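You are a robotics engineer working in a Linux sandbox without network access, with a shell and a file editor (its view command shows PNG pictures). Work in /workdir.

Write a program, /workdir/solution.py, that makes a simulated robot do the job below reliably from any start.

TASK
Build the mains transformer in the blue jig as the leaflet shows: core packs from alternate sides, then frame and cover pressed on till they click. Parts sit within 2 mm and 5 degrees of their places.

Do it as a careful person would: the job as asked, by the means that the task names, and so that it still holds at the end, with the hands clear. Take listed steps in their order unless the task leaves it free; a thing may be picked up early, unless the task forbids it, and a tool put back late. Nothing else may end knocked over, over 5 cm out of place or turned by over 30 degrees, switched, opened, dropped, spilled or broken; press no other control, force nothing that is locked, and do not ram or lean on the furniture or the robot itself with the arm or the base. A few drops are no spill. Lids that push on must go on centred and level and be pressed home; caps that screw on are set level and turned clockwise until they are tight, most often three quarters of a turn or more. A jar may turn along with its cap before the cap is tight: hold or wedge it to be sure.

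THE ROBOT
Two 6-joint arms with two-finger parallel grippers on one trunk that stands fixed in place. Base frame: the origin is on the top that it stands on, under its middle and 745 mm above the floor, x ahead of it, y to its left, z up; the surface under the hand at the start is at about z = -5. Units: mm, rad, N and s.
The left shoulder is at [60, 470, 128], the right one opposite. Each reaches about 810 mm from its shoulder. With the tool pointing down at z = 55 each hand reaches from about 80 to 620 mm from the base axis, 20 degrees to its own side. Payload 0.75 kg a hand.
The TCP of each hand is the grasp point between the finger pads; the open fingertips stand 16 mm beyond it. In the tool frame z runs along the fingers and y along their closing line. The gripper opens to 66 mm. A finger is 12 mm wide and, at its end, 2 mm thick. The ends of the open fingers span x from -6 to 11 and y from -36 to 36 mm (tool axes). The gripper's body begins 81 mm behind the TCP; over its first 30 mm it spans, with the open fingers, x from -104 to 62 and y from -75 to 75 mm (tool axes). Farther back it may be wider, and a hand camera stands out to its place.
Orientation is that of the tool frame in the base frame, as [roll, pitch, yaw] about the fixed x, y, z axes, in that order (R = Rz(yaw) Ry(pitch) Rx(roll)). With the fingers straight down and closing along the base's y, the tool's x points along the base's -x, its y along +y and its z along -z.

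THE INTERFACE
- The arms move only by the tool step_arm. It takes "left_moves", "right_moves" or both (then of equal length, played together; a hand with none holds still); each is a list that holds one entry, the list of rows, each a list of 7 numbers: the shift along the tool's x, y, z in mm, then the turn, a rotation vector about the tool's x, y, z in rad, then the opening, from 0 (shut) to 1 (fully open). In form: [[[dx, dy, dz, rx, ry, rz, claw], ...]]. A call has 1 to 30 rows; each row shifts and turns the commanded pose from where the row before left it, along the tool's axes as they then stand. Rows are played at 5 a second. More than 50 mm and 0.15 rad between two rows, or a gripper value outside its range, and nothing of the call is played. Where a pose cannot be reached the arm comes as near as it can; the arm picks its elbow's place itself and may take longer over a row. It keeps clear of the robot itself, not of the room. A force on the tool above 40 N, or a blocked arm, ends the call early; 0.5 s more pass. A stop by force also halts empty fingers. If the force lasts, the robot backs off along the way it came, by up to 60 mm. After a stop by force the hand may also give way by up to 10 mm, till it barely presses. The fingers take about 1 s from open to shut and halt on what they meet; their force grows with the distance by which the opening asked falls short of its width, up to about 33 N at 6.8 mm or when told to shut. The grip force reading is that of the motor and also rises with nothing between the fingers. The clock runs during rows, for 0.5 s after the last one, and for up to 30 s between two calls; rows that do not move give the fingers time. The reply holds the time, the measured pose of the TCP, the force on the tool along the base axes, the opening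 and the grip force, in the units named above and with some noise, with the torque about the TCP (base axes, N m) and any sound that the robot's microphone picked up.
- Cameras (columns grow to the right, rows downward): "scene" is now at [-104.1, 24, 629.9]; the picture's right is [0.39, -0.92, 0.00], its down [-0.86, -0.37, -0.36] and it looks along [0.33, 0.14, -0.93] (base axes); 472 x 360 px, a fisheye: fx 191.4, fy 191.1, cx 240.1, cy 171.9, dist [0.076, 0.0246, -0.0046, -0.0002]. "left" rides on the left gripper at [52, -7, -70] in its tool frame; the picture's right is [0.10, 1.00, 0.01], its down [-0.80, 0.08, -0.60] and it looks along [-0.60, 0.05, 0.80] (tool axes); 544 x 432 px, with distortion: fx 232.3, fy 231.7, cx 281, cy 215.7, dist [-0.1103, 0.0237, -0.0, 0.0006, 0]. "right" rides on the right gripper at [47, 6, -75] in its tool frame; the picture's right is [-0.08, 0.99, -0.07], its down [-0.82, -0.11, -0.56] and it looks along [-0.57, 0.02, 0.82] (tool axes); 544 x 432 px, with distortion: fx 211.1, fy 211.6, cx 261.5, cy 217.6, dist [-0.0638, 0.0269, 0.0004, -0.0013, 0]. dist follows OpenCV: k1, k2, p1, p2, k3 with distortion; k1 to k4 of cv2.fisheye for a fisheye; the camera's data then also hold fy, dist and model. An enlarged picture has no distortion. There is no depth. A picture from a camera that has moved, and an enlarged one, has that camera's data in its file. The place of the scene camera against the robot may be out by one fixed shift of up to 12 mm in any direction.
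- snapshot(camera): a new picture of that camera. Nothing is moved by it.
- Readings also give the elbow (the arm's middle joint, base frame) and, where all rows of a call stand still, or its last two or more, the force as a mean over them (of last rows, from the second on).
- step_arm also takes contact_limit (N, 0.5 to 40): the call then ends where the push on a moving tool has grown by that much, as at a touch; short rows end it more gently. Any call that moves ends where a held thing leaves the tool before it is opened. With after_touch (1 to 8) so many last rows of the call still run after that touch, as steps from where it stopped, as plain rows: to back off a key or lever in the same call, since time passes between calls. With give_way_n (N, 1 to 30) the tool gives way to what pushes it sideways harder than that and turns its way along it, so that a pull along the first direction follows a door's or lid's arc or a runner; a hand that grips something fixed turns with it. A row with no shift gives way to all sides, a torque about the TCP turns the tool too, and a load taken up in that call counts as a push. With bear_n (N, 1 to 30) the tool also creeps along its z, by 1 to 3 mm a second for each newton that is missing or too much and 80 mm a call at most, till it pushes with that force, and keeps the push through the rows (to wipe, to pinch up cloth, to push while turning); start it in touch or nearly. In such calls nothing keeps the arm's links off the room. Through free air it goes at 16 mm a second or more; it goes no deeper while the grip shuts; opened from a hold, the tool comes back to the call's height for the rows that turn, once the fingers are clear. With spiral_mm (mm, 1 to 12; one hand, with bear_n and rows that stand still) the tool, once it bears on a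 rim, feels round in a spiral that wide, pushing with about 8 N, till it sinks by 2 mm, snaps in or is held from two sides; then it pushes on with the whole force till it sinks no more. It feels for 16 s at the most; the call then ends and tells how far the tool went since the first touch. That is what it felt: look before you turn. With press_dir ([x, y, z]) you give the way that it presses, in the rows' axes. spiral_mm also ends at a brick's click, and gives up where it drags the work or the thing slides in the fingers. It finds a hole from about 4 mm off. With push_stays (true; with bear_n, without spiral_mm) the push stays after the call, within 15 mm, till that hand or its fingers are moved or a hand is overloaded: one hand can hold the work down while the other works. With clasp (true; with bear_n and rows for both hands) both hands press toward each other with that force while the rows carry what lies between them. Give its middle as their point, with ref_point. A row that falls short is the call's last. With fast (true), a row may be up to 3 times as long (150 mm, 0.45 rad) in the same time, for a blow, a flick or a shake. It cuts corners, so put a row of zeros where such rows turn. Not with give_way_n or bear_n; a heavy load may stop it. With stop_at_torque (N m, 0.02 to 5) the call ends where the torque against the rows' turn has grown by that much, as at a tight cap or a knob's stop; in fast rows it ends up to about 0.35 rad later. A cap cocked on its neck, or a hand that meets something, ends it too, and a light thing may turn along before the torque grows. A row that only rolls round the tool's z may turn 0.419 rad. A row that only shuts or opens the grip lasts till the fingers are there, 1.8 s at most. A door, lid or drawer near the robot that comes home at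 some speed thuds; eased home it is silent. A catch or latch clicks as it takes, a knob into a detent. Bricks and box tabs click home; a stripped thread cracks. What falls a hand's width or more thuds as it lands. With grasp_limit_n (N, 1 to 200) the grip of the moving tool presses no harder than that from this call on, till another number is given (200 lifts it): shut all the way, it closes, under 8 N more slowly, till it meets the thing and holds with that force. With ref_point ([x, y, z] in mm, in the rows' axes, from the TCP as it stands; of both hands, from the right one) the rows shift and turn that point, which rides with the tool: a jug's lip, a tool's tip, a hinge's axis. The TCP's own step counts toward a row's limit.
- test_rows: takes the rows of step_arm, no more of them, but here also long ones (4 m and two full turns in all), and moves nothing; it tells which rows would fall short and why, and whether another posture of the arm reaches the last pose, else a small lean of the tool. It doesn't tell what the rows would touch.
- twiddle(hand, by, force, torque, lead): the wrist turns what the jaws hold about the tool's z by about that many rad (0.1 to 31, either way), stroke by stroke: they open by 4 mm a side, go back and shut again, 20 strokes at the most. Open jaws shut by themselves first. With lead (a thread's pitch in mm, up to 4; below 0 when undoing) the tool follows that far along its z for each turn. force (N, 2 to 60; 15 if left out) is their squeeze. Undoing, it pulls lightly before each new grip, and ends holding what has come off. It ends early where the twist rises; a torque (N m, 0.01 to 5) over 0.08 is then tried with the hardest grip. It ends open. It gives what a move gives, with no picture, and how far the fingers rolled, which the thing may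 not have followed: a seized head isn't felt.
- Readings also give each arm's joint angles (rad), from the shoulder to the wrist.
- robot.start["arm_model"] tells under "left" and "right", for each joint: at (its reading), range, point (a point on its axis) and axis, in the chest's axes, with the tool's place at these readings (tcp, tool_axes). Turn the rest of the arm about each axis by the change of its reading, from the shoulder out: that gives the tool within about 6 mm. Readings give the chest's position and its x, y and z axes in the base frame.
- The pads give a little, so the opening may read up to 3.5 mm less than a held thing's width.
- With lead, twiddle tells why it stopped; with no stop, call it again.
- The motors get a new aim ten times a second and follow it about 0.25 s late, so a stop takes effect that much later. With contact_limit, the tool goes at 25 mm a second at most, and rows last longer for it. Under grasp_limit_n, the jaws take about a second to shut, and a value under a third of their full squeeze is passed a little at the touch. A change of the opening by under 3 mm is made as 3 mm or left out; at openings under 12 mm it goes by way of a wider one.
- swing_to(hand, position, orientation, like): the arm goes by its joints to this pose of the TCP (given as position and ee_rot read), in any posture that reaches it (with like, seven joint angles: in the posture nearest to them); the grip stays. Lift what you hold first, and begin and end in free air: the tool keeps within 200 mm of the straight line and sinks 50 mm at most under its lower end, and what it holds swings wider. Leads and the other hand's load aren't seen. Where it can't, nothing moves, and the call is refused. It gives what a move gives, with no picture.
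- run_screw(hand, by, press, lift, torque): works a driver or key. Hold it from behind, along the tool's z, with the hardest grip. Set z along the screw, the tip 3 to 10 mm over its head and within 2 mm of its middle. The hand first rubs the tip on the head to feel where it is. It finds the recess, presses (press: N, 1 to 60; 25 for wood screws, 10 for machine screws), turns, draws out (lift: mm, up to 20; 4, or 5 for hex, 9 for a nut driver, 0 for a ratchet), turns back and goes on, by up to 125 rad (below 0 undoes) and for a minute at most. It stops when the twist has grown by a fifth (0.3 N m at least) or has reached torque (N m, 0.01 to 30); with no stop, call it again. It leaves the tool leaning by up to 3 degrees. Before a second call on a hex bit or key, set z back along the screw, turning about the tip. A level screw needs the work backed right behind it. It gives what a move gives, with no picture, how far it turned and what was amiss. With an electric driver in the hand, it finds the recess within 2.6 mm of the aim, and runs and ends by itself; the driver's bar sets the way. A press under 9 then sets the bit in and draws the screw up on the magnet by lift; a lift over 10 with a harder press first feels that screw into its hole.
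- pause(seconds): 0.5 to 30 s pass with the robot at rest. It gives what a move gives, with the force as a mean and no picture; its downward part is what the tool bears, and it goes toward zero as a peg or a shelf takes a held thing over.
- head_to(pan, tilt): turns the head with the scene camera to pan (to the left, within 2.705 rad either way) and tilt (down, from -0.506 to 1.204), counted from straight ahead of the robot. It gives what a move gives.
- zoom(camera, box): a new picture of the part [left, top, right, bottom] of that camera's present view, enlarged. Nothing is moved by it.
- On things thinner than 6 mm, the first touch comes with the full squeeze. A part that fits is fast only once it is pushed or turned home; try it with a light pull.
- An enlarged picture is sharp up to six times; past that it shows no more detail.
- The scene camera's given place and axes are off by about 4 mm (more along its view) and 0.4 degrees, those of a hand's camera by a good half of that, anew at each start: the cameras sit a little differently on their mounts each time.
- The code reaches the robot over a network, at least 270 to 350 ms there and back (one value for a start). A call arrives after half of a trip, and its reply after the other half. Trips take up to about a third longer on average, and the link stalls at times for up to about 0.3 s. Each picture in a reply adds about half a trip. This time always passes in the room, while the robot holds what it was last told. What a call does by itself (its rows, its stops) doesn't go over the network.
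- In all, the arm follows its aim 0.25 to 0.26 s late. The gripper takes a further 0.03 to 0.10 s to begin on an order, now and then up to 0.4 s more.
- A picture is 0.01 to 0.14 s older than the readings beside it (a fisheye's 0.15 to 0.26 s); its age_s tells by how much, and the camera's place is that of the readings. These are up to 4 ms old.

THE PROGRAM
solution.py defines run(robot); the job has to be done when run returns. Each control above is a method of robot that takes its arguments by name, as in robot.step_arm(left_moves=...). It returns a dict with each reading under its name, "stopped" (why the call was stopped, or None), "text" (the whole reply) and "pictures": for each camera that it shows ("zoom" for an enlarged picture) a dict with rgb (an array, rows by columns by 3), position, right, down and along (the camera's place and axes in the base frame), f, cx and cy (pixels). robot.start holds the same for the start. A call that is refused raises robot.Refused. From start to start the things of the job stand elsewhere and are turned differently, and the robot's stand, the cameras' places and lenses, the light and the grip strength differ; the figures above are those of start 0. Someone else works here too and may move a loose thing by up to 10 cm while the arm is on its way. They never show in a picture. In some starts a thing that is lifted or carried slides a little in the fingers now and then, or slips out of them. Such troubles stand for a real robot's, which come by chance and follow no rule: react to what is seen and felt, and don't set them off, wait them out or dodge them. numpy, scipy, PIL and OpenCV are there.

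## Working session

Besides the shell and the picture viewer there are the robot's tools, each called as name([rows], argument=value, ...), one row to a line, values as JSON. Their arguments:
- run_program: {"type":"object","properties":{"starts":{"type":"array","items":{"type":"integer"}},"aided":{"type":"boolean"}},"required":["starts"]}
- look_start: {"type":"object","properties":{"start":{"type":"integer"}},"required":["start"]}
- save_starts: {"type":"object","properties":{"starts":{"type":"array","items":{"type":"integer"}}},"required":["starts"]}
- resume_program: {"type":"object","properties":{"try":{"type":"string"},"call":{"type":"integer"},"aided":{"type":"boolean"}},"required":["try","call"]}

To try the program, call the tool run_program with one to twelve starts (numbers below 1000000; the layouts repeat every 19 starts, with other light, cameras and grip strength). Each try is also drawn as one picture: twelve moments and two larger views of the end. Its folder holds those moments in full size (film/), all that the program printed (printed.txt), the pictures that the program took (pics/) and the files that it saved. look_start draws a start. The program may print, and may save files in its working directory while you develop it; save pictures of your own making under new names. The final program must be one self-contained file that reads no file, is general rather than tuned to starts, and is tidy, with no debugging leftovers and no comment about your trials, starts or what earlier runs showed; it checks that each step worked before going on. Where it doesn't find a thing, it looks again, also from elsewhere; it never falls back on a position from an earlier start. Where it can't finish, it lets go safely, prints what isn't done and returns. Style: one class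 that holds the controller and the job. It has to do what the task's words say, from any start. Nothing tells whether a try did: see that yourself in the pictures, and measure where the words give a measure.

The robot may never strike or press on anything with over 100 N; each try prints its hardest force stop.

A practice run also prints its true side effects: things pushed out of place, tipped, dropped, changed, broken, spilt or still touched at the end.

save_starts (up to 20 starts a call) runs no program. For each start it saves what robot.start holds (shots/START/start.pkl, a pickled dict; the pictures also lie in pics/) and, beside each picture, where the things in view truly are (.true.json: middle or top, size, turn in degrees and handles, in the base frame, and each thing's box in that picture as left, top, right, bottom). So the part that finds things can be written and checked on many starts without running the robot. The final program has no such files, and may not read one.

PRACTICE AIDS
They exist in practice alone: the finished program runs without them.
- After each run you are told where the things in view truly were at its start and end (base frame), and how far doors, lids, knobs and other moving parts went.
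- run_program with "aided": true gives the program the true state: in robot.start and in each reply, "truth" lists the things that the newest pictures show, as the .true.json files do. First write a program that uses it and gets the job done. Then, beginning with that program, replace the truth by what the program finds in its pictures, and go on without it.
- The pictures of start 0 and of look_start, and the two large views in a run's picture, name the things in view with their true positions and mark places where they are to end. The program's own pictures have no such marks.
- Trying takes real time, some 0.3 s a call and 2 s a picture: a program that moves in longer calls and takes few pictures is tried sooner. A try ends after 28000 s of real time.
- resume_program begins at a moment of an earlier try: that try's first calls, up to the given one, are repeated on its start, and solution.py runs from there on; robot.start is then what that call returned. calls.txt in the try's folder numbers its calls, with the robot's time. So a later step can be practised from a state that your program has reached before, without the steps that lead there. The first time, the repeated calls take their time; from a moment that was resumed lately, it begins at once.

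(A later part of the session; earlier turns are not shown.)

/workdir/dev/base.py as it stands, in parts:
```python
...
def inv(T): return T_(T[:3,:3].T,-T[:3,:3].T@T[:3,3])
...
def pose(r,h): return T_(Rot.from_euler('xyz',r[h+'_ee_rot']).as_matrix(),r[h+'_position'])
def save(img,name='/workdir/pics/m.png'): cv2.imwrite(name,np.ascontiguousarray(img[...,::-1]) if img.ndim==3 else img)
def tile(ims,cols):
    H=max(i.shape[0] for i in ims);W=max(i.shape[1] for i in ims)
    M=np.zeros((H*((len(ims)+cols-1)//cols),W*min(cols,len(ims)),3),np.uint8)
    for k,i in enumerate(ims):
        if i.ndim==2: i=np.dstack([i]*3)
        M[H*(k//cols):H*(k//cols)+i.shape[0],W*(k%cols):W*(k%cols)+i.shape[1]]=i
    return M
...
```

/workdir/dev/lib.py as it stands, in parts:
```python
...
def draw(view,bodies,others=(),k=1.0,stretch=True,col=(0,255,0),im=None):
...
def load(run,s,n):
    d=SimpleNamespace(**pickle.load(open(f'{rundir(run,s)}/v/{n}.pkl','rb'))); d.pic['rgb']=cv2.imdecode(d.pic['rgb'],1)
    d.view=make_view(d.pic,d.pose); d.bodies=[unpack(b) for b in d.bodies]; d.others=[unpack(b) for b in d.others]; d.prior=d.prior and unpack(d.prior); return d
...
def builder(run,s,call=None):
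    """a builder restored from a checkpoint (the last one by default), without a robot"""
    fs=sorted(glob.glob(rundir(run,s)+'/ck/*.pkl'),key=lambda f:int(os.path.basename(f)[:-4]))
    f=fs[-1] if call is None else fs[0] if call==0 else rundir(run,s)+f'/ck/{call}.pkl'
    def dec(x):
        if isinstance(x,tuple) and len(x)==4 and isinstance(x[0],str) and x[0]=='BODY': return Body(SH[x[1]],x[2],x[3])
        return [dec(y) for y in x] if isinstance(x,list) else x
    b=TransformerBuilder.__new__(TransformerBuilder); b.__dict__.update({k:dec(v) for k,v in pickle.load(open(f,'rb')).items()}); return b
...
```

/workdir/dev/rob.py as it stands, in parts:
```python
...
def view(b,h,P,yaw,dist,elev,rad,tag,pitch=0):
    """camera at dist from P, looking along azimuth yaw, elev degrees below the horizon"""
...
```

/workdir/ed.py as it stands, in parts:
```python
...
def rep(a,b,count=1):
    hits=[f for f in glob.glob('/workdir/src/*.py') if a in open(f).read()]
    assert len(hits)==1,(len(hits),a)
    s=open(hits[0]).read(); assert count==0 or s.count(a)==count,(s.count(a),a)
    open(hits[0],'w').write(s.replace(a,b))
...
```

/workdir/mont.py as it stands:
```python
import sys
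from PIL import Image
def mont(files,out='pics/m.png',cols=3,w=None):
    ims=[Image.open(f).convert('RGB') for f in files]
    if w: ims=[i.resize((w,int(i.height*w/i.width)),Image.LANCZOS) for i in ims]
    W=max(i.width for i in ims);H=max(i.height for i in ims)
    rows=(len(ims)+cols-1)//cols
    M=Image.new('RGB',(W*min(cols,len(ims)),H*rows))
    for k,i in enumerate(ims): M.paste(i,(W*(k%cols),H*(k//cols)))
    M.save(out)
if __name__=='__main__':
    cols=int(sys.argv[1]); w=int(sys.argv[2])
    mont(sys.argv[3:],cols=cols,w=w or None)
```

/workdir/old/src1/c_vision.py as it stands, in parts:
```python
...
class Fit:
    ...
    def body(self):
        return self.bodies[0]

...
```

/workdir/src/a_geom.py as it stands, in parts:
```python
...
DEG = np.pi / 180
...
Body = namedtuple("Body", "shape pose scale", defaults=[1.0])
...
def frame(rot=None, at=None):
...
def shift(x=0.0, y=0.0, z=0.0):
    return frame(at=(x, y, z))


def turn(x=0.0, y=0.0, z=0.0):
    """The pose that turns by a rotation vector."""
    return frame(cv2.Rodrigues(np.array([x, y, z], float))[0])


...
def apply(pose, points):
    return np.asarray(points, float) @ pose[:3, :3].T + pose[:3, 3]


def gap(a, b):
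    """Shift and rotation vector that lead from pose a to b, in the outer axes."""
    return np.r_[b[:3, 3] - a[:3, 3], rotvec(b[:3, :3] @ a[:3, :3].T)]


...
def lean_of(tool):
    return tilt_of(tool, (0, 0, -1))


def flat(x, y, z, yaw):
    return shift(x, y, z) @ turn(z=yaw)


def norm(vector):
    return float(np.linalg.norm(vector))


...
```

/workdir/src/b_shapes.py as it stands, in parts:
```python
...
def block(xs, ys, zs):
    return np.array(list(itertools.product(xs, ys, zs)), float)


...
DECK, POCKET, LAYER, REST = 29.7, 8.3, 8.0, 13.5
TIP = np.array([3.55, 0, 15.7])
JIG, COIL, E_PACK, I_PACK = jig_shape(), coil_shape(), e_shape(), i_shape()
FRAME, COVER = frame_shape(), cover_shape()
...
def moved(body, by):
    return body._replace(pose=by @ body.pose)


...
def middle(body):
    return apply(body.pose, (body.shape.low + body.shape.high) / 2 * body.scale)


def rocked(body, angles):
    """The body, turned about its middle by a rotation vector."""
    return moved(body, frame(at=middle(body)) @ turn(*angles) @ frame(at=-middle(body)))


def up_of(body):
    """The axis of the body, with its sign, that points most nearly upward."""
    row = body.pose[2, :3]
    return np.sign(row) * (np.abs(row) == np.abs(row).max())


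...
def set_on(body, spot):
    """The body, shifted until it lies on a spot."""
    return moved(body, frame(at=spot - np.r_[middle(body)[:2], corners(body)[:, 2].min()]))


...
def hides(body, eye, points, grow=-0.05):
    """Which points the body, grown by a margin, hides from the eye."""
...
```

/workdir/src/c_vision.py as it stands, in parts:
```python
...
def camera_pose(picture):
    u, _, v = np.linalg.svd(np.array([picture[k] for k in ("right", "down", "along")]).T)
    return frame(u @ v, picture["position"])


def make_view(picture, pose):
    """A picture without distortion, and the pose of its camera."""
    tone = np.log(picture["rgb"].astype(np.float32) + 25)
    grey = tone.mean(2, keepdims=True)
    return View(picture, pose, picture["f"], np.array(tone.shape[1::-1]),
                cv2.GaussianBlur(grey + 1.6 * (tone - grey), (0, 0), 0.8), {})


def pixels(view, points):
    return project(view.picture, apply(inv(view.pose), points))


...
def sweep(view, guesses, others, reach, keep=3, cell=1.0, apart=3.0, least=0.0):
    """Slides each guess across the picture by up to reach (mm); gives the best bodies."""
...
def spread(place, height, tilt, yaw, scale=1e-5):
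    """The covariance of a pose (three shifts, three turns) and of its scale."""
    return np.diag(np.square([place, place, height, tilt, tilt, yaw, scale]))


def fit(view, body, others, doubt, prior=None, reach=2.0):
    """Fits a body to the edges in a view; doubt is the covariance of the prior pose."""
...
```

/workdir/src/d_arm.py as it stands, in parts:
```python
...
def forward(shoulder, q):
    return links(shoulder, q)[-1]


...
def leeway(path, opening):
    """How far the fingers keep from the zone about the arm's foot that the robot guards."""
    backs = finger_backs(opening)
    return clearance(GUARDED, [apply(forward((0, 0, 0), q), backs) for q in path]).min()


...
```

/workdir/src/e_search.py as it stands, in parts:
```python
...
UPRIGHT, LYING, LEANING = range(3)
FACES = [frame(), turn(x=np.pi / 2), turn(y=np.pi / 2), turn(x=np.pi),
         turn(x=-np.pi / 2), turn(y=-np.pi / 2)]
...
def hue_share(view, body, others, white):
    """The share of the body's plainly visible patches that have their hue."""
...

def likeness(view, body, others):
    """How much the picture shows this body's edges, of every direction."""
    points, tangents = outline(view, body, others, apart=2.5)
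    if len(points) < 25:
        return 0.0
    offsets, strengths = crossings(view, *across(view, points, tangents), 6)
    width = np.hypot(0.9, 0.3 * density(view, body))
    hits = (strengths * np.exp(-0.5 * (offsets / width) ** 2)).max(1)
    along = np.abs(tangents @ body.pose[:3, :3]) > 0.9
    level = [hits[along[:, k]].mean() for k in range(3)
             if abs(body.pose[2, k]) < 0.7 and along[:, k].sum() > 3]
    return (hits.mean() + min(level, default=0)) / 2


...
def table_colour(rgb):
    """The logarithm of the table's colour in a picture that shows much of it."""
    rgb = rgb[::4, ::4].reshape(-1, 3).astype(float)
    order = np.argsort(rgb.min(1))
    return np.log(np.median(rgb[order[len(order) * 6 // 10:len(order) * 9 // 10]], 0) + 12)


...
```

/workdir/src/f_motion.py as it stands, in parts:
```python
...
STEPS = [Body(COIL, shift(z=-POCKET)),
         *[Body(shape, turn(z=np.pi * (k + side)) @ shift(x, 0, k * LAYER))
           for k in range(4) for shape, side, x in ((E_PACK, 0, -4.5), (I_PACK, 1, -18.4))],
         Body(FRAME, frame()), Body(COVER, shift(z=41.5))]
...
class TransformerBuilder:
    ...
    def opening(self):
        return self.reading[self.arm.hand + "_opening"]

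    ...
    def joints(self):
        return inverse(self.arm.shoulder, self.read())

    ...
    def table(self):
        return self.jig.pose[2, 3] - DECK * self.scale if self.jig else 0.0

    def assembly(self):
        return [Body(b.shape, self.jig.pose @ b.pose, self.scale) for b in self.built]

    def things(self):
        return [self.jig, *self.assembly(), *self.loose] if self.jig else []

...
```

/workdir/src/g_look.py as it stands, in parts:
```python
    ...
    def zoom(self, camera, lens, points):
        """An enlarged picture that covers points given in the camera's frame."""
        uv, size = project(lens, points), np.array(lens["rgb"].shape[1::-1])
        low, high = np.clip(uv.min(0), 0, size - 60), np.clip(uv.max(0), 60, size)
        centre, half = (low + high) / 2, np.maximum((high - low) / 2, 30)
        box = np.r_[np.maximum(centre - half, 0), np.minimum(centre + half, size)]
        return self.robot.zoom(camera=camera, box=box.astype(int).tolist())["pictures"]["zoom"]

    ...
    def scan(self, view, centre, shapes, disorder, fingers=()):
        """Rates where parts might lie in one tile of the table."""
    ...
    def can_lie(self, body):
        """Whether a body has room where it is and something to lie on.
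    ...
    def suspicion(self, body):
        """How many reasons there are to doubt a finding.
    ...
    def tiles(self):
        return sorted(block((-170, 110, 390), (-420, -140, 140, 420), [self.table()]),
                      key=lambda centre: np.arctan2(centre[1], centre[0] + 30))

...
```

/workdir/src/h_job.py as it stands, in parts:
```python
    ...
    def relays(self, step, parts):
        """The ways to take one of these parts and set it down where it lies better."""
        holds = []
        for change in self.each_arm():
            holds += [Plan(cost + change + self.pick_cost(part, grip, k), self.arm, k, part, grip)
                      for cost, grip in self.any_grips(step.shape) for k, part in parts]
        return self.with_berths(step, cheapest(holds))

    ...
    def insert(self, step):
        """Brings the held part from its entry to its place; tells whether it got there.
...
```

View /workdir/pics/m.png

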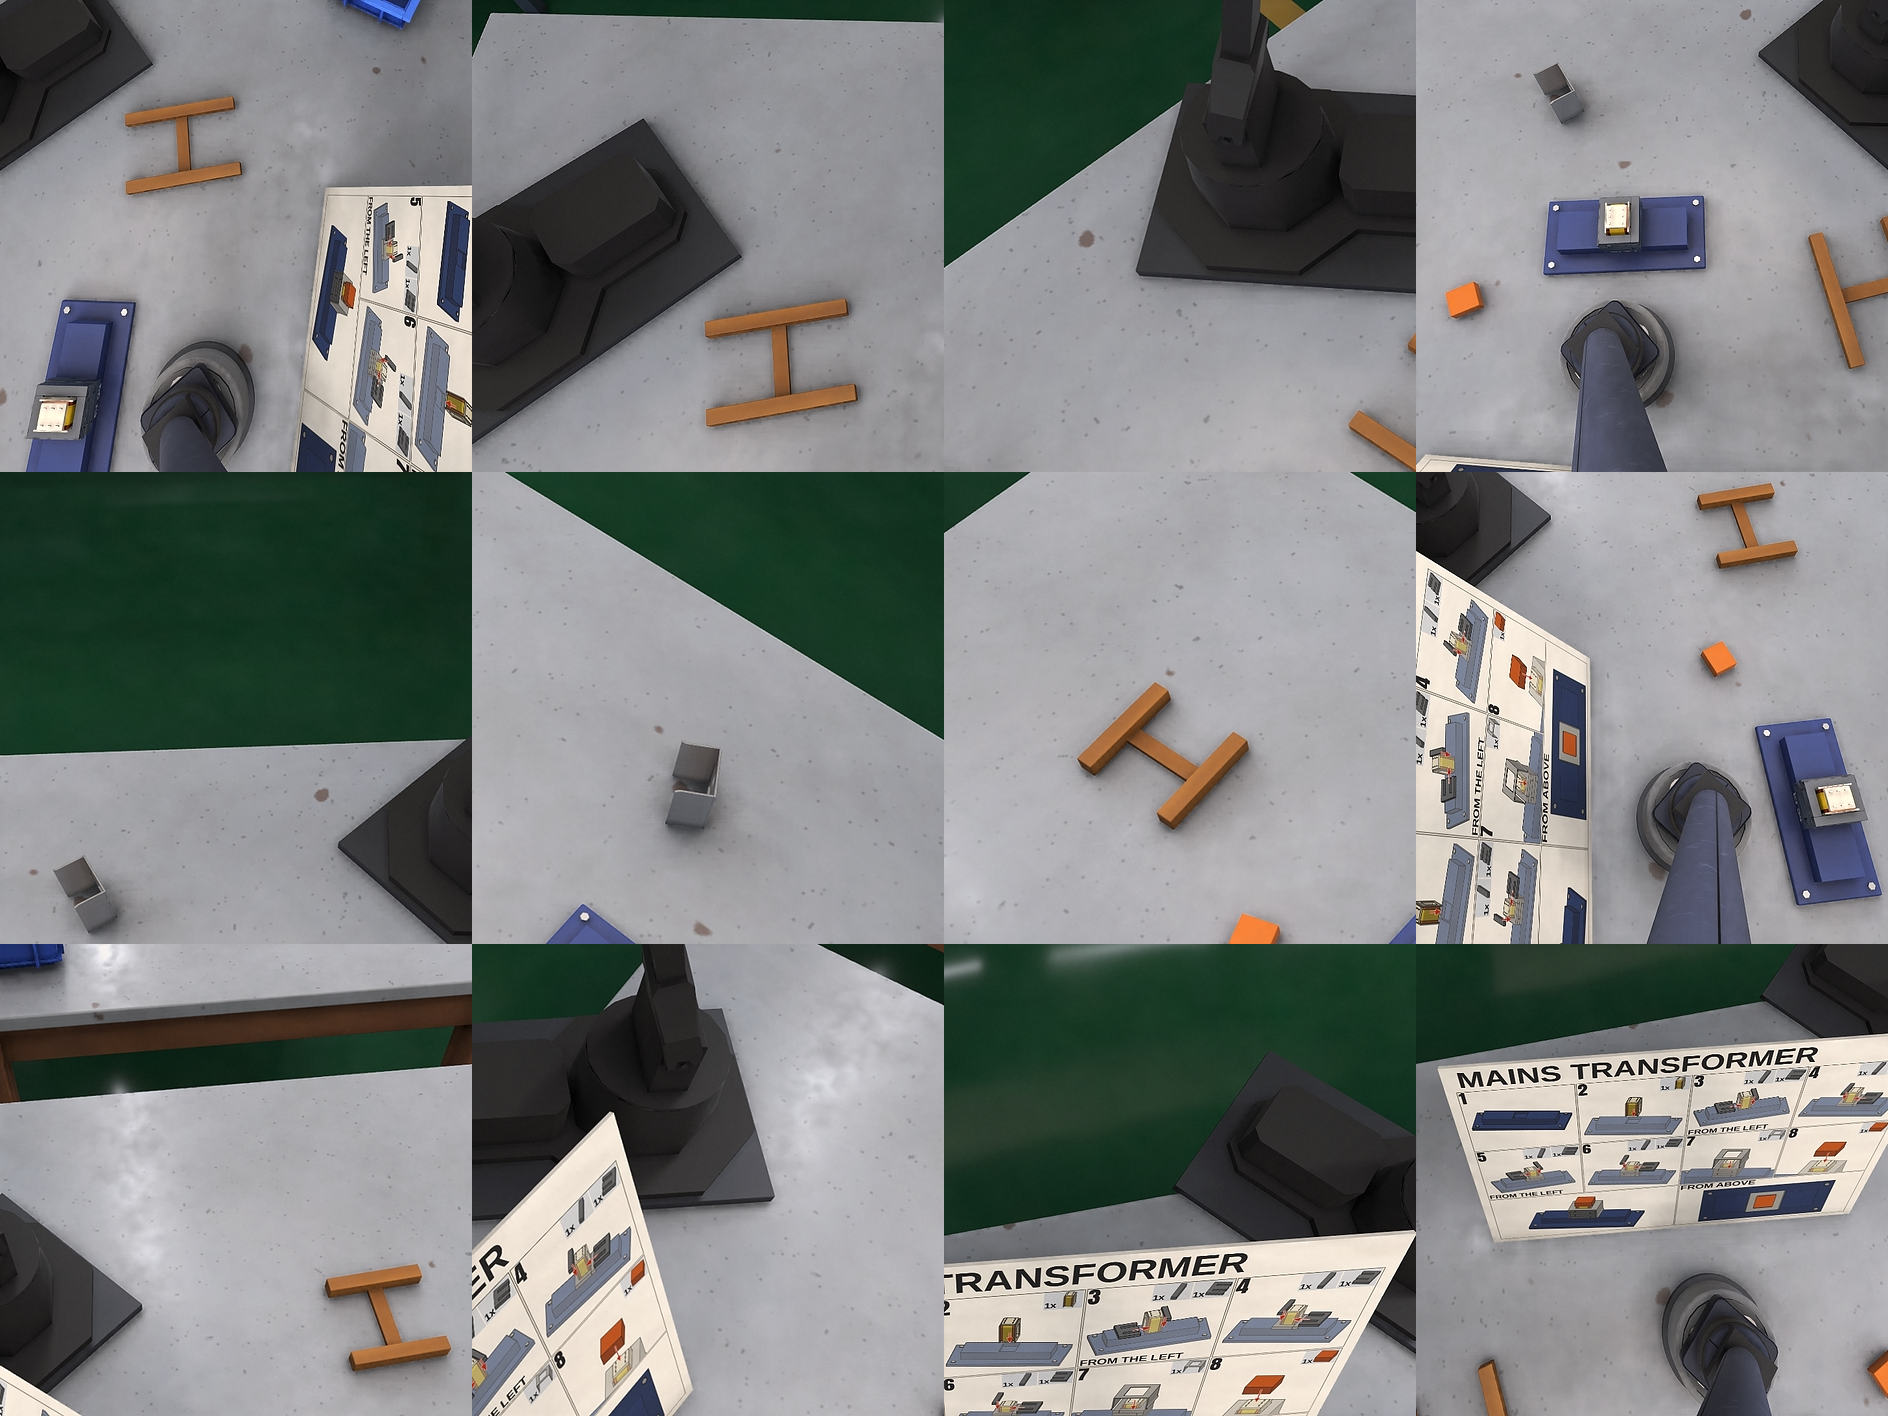

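```bash
cd /workdir && cat > dev/f206c.py <<'EOF'
from lib import *
def pic(n):
    f=f'/workdir/runs/052_start206/pics/{n:03d}_zoom'
    d=json.load(open(f+'.json')); d['rgb']=cv2.imread(f+'.png')[...,::-1].copy(); return d
b=builder(51,187); b.built=b.built[:9]; b.scale=.94
b.jig=Body(JIG,flat(98,-86,18.2,49.5*DEG),.94)
ims=[]
for n in (986,961):
    p=pic(n); v=make_view(p,camera_pose(p))
    g=[moved(rocked(b.jig,r),frame(at=(middle(b.jig)-v.pose[:3,3])*d)) for r in block((-.06,0,.06),(-.06,0,.06),(-.1,-.05,0,.05,.1)) for d in (-.08,-.04,0,.04,.08)]
    f=max((fit(v,x,b.assembly()[:0],spread(20,20,0.1,0.1),reach=4) for x in sweep(v,g,[],45,6,2)),key=lambda f:f.support)
    print('jig',f.support,gap(b.jig.pose,f.body.pose)*U)
    v=make_view(p,b.jig.pose@inv(f.body.pose)@v.pose); t=time.time()
    found=b.scan(v,np.r_[230,-110,b.table()],[FRAME],LEANING); found.sort(key=lambda x:-x[0]); print(time.time()-t)
    for s,x in found[:12]: print('  %.2f'%s,middle(x),x.pose[2,:3],b.can_lie(x),b.suspicion(x),'like %.2f hue %.2f'%(likeness(v,x,[]),hue_share(v,x,[],table_colour(p['rgb']))))
    ims.append(draw(v,[b.jig]+[x for s,x in found[:3]],k=1.5))
save(tile(ims,2))
EOF
python dev/f206c.py
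```

```text
jig 0.5446857651698533 [ 2.34  4.92 -4.41 -0.54  0.04 -1.86]
75.18842673301697
  0.77 [ 62.8  -59.52  34.02] [-0.43  0.9  -0.03] False 0 like 0.71 hue 0.33
  0.72 [ 62.93 -59.6   34.17] [0.43 0.9  0.05] False 0 like 0.68 hue 0.33
  0.67 [ 284.69 -137.03   15.66] [ 0.  1. -0.] True 0 like 0.75 hue 0.83
  0.66 [ 284.85 -136.08   16.28] [ 0.    1.   -0.04] True 0 like 0.75 hue 0.83
  0.53 [ 285.71 -128.74    2.96] [-1.   -0.08 -0.01] True 2 like 0.57 hue 0.89
  0.52 [ 205.21 -114.25   17.95] [-0.68  0.74  0.05] True 2 like 0.52 hue 1.00
  0.51 [ 287.04 -119.97   13.82] [-0.91  0.07 -0.42] True 2 like 0.61 hue 0.78
  0.50 [ 142.2  -171.5    18.85] [-0.66  0.05  0.75] True 2 like 0.50 hue 1.00
  0.50 [ 142.21 -171.5    18.86] [ 0.66 -0.05  0.75] True 2 like 0.50 hue 1.00
  0.50 [ 155.71 -182.83   41.04] [-0.71  0.05  0.71] True 2 like 0.50 hue 1.00
  0.50 [115.51 -44.45  43.7 ] [-0.54  0.17 -0.82] False 0 like 0.41 hue 0.44
  0.50 [ 155.74 -182.74   41.01] [ 0.71 -0.04  0.71] True 2 like 0.50 hue 1.00
jig 0.2845640893371023 [ 4.59 66.91  7.42 -5.55  3.75 -1.67]
8.319727182388306
  0.79 [85.78 26.76 33.57] [-0.  0. -1.] False 0 like 0.73 hue 1.00
  0.57 [91.99 15.04 13.87] [-0.91  0.05  0.42] True 0 like 0.70 hue 0.75
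  0.55 [ 97.38 -19.5   27.36] [-0.95  0.22 -0.23] False 0 like 0.68 hue 0.71
  0.54 [106.96 -12.21  46.86] [-0.96  0.11 -0.26] False 0 like 0.63 hue 0.80
  0.51 [86.36 24.75 51.75] [-0.09 -0.   -1.  ] False 0 like 0.70 hue 0.62
  0.51 [ 94.93 -22.4   20.79] [-0.95  0.2  -0.23] False 0 like 0.67 hue 0.67
  0.50 [88.48 21.6  42.57] [ 0.09 -0.07 -0.99] False 0 like 0.68 hue 0.62
  0.49 [107.73  -8.1   54.31] [-0.96 -0.19 -0.2 ] False 0 like 0.68 hue 0.60
  0.48 [95.87 22.74 15.  ] [-1.  0. -0.] True 0 like 0.24 hue 0.67
  0.45 [103.11 -19.68  19.8 ] [-0.96 -0.21 -0.19] False 0 like 0.54 hue 0.75
  0.37 [86.59 24.29  6.87] [-0.  0. -1.] True 0 like 0.41 hue 0.33
  0.32 [83.36 21.99 33.57] [-0.  0. -1.] False 0 like 0.35 hue 0.58
```

View /workdir/pics/m.png

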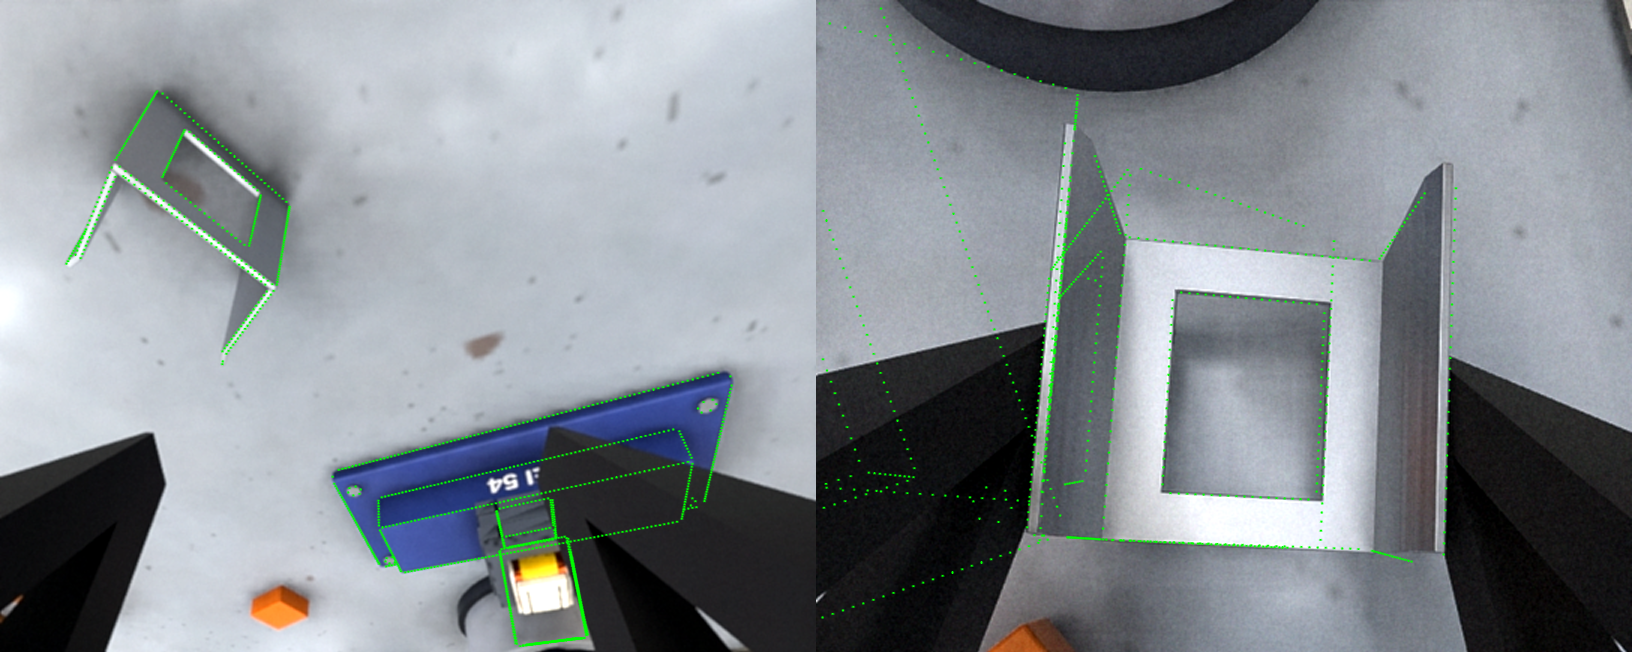

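```bash
cd /workdir && rm -rf old/src14 && cp -r src old/src14 && cat ed.py && cat > /tmp/e.py <<'EOF'
from ed import *
rep('''def likeness(view, body, others):
''','''def shading(view, centre):
    """The points of a tile of the table, and how light it is at each."""
    line = np.arange(-150, 151, 2)
    points = centre + block(line, line, [LAYER])
    uv = pixels(view, points).reshape(len(line), -1, 2).astype(np.float32)
    return points, cv2.remap(view.tone.mean(2), uv, None, cv2.INTER_LINEAR)


def newcomers(view, centre, before, others):
    """The spots of a tile that are darker than before, where none of the others is in the way."""
    points, now = shading(view, centre)
    darker = (before - now > np.median(before - now) + 0.2).ravel()
    for other in others:
        darker[darker] = ~hides(other, view.pose[:3, 3], points[darker], 6)
    blobs = cv2.morphologyEx(darker.reshape(now.shape).astype(np.uint8), cv2.MORPH_OPEN, None)
    labels = cv2.connectedComponents(blobs)[1].ravel()
    return [points[labels == k].mean(0) for k, size in enumerate(np.bincount(labels))
            if k and size > 40]


def likeness(view, body, others):
''')
EOF
grep -c "def shading" src/e_search.py || PYTHONPATH=/workdir python /tmp/e.py
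cat > dev/f206d.py <<'EOF'
from lib import *
def pic(n):
    f=f'/workdir/runs/052_start206/pics/{n:03d}_zoom'
    d=json.load(open(f+'.json')); d['rgb']=cv2.imread(f+'.png')[...,::-1].copy(); return d
b=builder(51,187); b.built=b.built[:9]; b.scale=.935
b.scene_fix=shift(100.6-96.1,-86.2+91)
N=[1037,1038,1041,1044,1045,1048,1049,1052,1053,1056,1059,1060]; M=[56,57,61,64,65,69,70,73,74,77,80,81]; ims=[]
for n,m,c in zip(N,M,b.tiles()):
    v,v0=(make_view(p,b.scene_fix@camera_pose(p)) for p in (pic(n),pic(m)))
    before=shading(v0,c)[1]; print(c,newcomers(v,c,before,b.things()+b.fixtures))
    d=before-shading(v,c)[1]; ims.append(cv2.resize(np.clip(128-200*(d-np.median(d)),0,255).astype(np.uint8),None,fx=2,fy=2)[...,None].repeat(3,2))
save(tile(ims,4))
EOF
python dev/f206d.py
cat > /tmp/t.py <<'EOF'
import sys; sys.path.insert(0,'/workdir/dev')
from lib import *
for c in (785,797,808):
    b=builder(51,189,c); q=b.joints(); print(c,b.arm.hand,b.arm.claw,b.opening(),q,'leeway',leeway([q],b.opening()),leeway([q],66),leeway([b.arm.refused[-1]],b.opening()),forward((0,0,0),q)[:3].round(2).tolist())
EOF
python /tmp/t.py; ls dev; grep -h "would meet" runs/*/log.txt | wc -l; grep -c "would meet" runs/*/log.txt | grep -v ":0"
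```

```text
import glob
def rep(a,b,count=1):
    hits=[f for f in glob.glob('/workdir/src/*.py') if a in open(f).read()]
    assert len(hits)==1,(len(hits),a)
    s=open(hits[0]).read(); assert count==0 or s.count(a)==count,(s.count(a),a)
    open(hits[0],'w').write(s.replace(a,b))
def redef(name,text):
    """replace a whole def (function or method) by name"""
    import re
    hits=[(f,m) for f in glob.glob('/workdir/src/*.py') for m in re.finditer(r'^( {0,4})def %s\('%name,open(f).read(),re.M)]
    assert len(hits)==1,(len(hits),name)
    f,m=hits[0]; s=open(f).read(); n=len(m[1])
    e=re.search(r'\n\n+ {0,%d}\S'%n,s[m.end():]); end=m.end()+e.start() if e else len(s.rstrip('\n'))
    t=text.strip('\n')
    open(f,'w').write(s[:m.start()]+t+s[end:] if t else s[:m.start()].rstrip('\n')+s[end:])
0
[-170.   -140.     -9.37] []
[-170.   -420.     -9.37] []
[ 110.   -420.     -9.37] []
[ 110.   -140.     -9.37] [array([ 194.08, -196.99,   -1.37]), array([ 250.95, -138.76,   -1.37])]
[ 390.   -420.     -9.37] []
[ 390.   -140.     -9.37] [array([ 293.32, -141.95,   -1.37])]
[390.   140.    -9.37] []
[110.   140.    -9.37] [array([162.49,  85.34,  -1.37])]
[390.   420.    -9.37] []
[110.   420.    -9.37] []
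[-170.    420.     -9.37] []
[-170.    140.     -9.37] []
785 left 0.6405942684009811 41.9 [-0.91 -0.34  2.74 -0.58  0.92  2.03] leeway 6.724086791544622 -5.062862416404059 7.143136228082966 [[0.74, 0.55, -0.39, 18.8], [0.51, -0.83, -0.2, -165.9], [-0.44, -0.05, -0.9, -97.9]]
797 left 0.6406143562677552 41.9 [-1.35 -0.4   2.69 -0.08  0.92 -1.9 ] leeway -2.087642083022672 -13.410244599054579 2.1914017783694106 [[-0.82, -0.56, -0.08, 20.4], [-0.57, 0.82, 0.04, -151.2], [0.04, 0.08, -1.0, -96.0]]
808 left 0.6407303362682163 41.9 [-1.07 -0.42  2.71 -0.35  0.93 -1.43] leeway 2.4074657151186045 -9.343487341250395 5.1863661508034795 [[-0.8, -0.54, -0.26, 23.2], [-0.54, 0.84, -0.09, -155.3], [0.27, 0.07, -0.96, -91.9]]
B.pkl
M0.pkl
M19.pkl
W.pkl
__pycache__
ba.py
base.py
cal1.py
cal2.py
cal3.py
cal4.py
col.py
core1.py
creep.py
dbg.py
dims.py
drift.py
drift2.py
e1.py
e2.py
eflip.py
eflip2.py
ends1.py
ends2.py
ends3.py
ent.py
f206.py
f206b.py
f206c.py
f206d.py
fin.py
fin2.py
fin3.py
fing.py
frm.py
gap1.py
held1.py
held2.py
held3.py
ident.py
isup.py
jig.py
jump.py
jump2.py
lib.py
lit.py
loose1.py
low1.py
low2.py
mv.py
mv2.py
mv3.py
mv4.py
mv5.py
o1.txt
o2.txt
ovh.py
pl1.py
q1.py
rem.py
res.py
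rng.py
rob.py
sc4.py
scan2.py
scan3.py
shapes_param.py
sl1.py
st1.py
st2.py
st3.py
st4.py
st5.py
st6.py
st7.py
st8.py
st9.py
sv.py
sv0.py
sv1.py
sv2.py
t.py
tb.py
thr.py
trimq.py
tv.py
unused.py
way1.py
x1.py
x10.py
x2.py
x3.py
x4.py
x5.py
x6.py
x7.py
x8.py
x9.py
100
runs/030_start1/log.txt:12
runs/031_start13/log.txt:2
runs/033_start21/log.txt:17
runs/033_start28/log.txt:15
runs/033_start34/log.txt:19
runs/033_start37/log.txt:7
runs/036_start2/log.txt:1
runs/041_start56/log.txt:1
runs/042_start72/log.txt:1
runs/051_start185/log.txt:22
runs/051_start189/log.txt:3
```

View /workdir/pics/m.png

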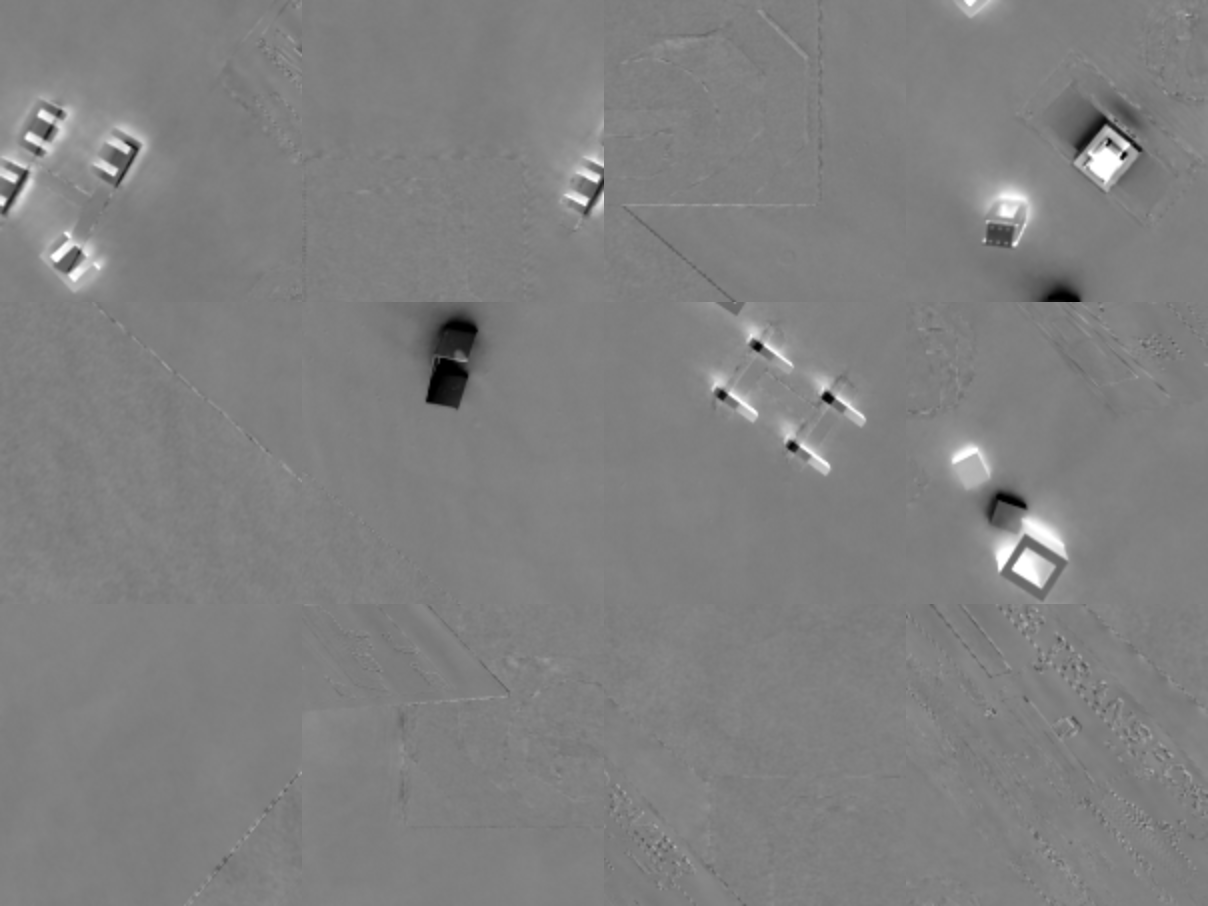

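```bash
cd /workdir && python - <<'EOF'
import glob,json,os,numpy as np
from mont import mont
fs=sorted(glob.glob('runs/052_start206/pics/*zoom.json'),key=lambda f:int(os.path.basename(f).split('_')[0]))
out=[]
for f in fs:
    n=int(os.path.basename(f).split('_')[0])
    if not 400<n<985: continue
    d=json.load(open(f)); c=np.array(d['position'])-np.array(d['along'])*(d['position'][2]-20)/d['along'][2]
    if np.linalg.norm(c[:2]-(140,70))<115: out.append(f.replace('.json','.png')); print(n,c.round(),end='; ')
mont(out[:20],cols=5,w=360)
EOF
```

```text
545 [150. -43.  20.]; 546 [150. -43.  20.]; 850 [154. -39.  20.]; 851 [154. -39.  20.]; 865 [222. 143.  20.]; 871 [224. 146.  20.]; 889 [112.  17.  20.]; 921 [180.  -0.  20.]; 922 [180.  -0.  20.]; 939 [162. 133.  20.]; 943 [134. 119.  20.]; 961 [101. 109.  20.]; 
```

View /workdir/pics/m.png

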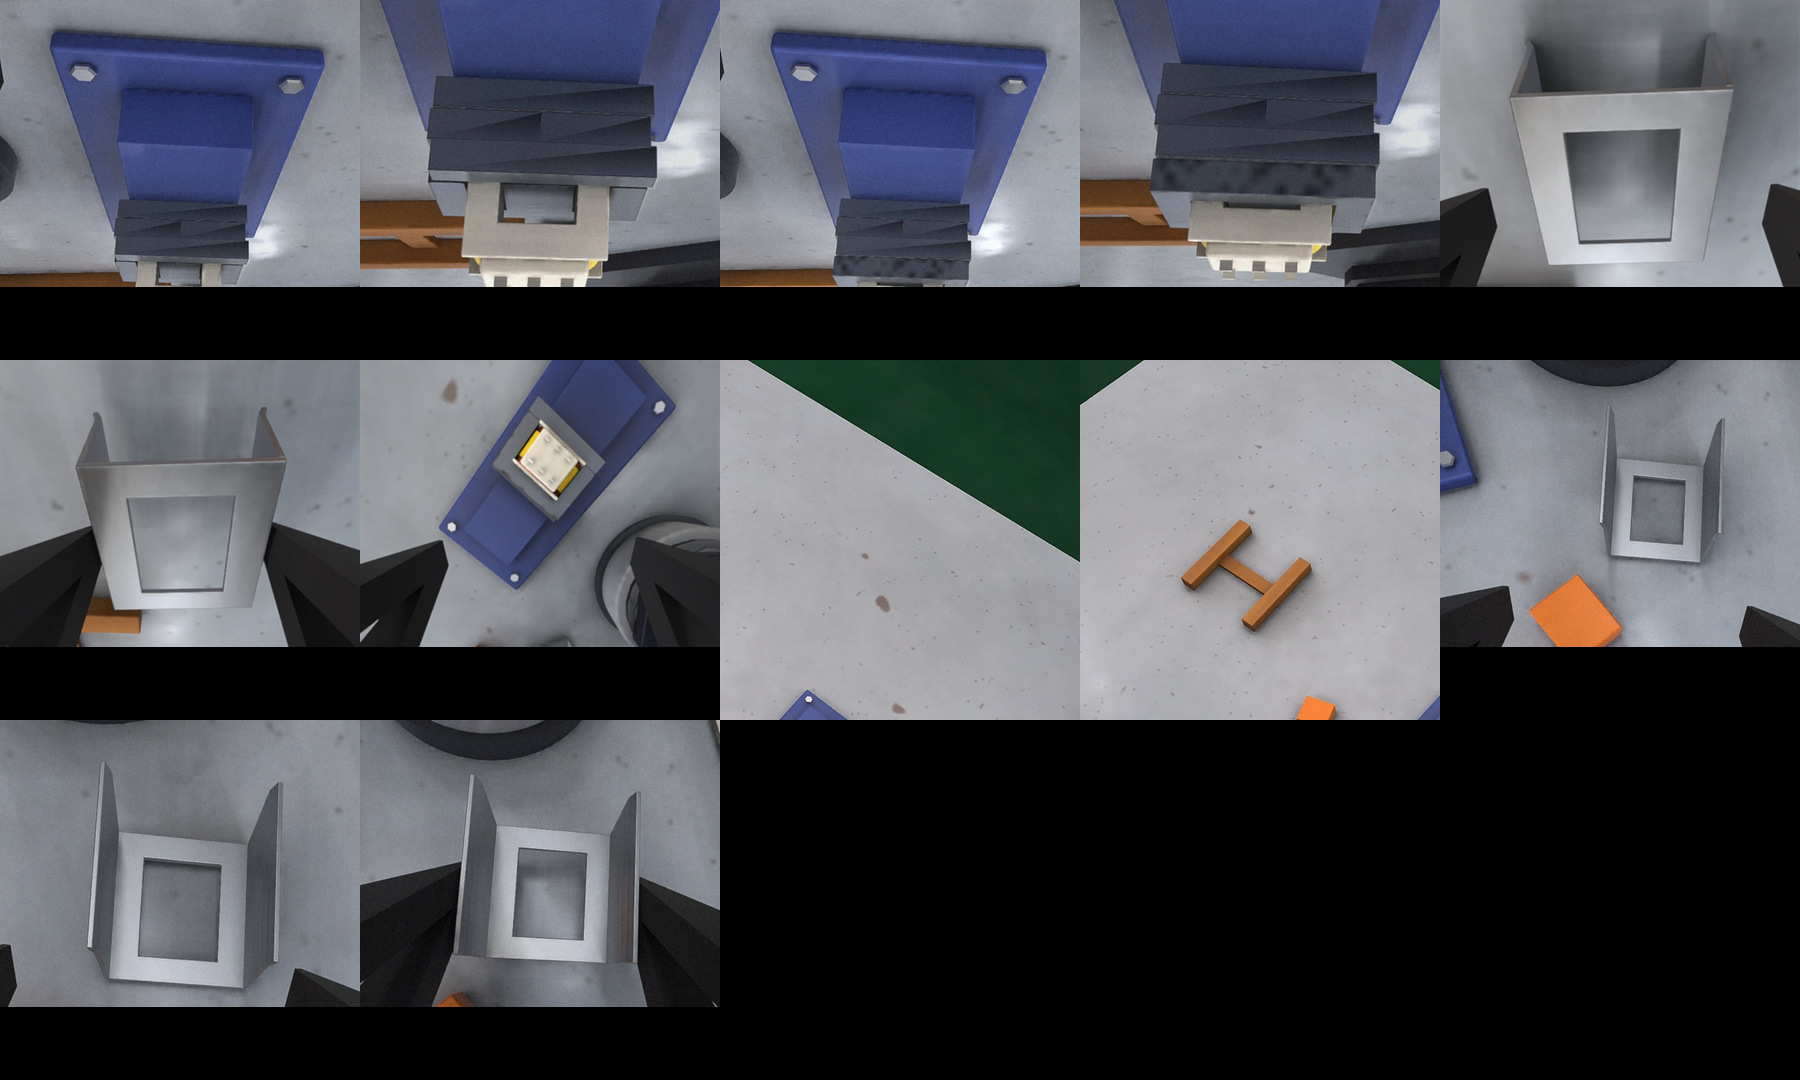

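```bash
cd /workdir && cat > /tmp/t.py <<'EOF'
import sys; sys.path.insert(0,'/workdir/dev')
from lib import *
def pic(n):
    f=f'/workdir/runs/052_start206/pics/{n:03d}_zoom'
    d=json.load(open(f+'.json')); d['rgb']=cv2.imread(f+'.png')[...,::-1].copy(); return d
p=pic(982); v=make_view(p,camera_pose(p)); print(v.pose,v.size,p['cx'],p['cy'],p['f'])
r=v.pose[:3,:3]@np.r_[(v.size/2-(p['cx'],p['cy']))/p['f'],1]; print(v.pose[:3,3]+r*(15-v.pose[2,3])/r[2])
for s in block((215,285),(-105,-175),[15]): print(s,pixels(v,s))
print(pixels(v,np.array([283,-138,16.])))
save(cv2.resize(p['rgb'],None,fx=1.5,fy=1.5))
# what the planner does with that frame
b=builder(51,187); b.built=b.built[:9]; b.checked=9; b.scale=.935
part=set_on(Body(FRAME,turn(z=-20*DEG)@FACES[3],b.scale),np.r_[100,100,b.table()])
for yaw in (-20,25,70,115):
    part=set_on(Body(FRAME,turn(z=yaw*DEG)@FACES[3],b.scale),np.r_[100,100,b.table()]); b.loose=b.loose[:2]+[part]
    for pl in b.relays(STEPS[9],[(2,part)])[:2]:
        T=pl.berth.pose@pl.grip; print(yaw,pl.cost,pl.arm.hand,middle(pl.berth),up_of(pl.berth),'tip',apply(T,TIP),'lean',lean_of(T)/DEG, 'grip tip',apply(pl.grip,TIP))
EOF
python /tmp/t.py; grep -h "berth" runs/0[34]*/log.txt | awk '{print $NF,$(NF-1),$(NF-2)}' | sort | uniq -c | sort -rn | head -20
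```

```text
[[  -1.      0.01    0.07  211.2 ]
 [   0.07    0.13    0.99 -250.1 ]
 [   0.      0.99   -0.13   90.  ]
 [   0.      0.      0.      1.  ]] [544 435] 235.7 449.4 524.2
[ 210.87 -127.92   15.  ]
[ 215. -105.   15.] [258.15 262.75]
[ 215. -175.   15.] [245.41  51.8 ]
[ 285. -105.   15.] [ 26.91 270.91]
[ 285. -175.   15.] [-163.71   77.97]
[-29.19 209.83]
-20 12.54256855953263 left [237.64  73.49  15.9 ] [ 0. -1.  0.] tip [237.64  63.32  15.9 ] lean 47.5098708313976 grip tip [ 0.    0.   26.67]
-20 13.083787073437591 left [237.64   3.49  15.9 ] [ 0. -1.  0.] tip [230.44  -3.7   15.9 ] lean 47.5098708313976 grip tip [ 0.    0.   26.67]
25 12.999401108827424 right [ 215.  -105.    16.4] [0. 1. 0.] tip [ 215.   -102.55   16.4 ] lean 36.050714928781105 grip tip [ 0.    0.   14.05]
25 13.18565939118001 right [ 215.  -105.    16.4] [0. 1. 0.] tip [ 216.73 -103.27   16.4 ] lean 36.050714928781105 grip tip [ 0.    0.   14.05]
70 12.38059744828131 right [ 215.  -105.    16.4] [0. 1. 0.] tip [ 215.   -102.55   16.4 ] lean 36.050714928781105 grip tip [ 0.    0.   14.05]
70 12.42521539838724 right [ 215.  -105.    16.4] [0. 1. 0.] tip [215.   -94.58  16.4 ] lean 41.78029288008934 grip tip [ 0.    0.   26.92]
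115 12.524436100474668 left [237.64  73.49  15.9 ] [0. 1. 0.] tip [237.64  63.07  15.9 ] lean 41.78029288008934 grip tip [ 0.    0.   26.92]
115 12.64235296159589 left [237.64   3.49  15.9 ] [0. 1. 0.] tip [237.64   5.94  15.9 ] lean 36.050714928781105 grip tip [ 0.    0.   14.05]
    259 1.] 0. [0.
     18 0.] 0. [-1.
      6 0.] 1. [0.
      4 0.] -1. 0.
      3 -1.] 0. 0.
      2 0.] 0. [1.
```

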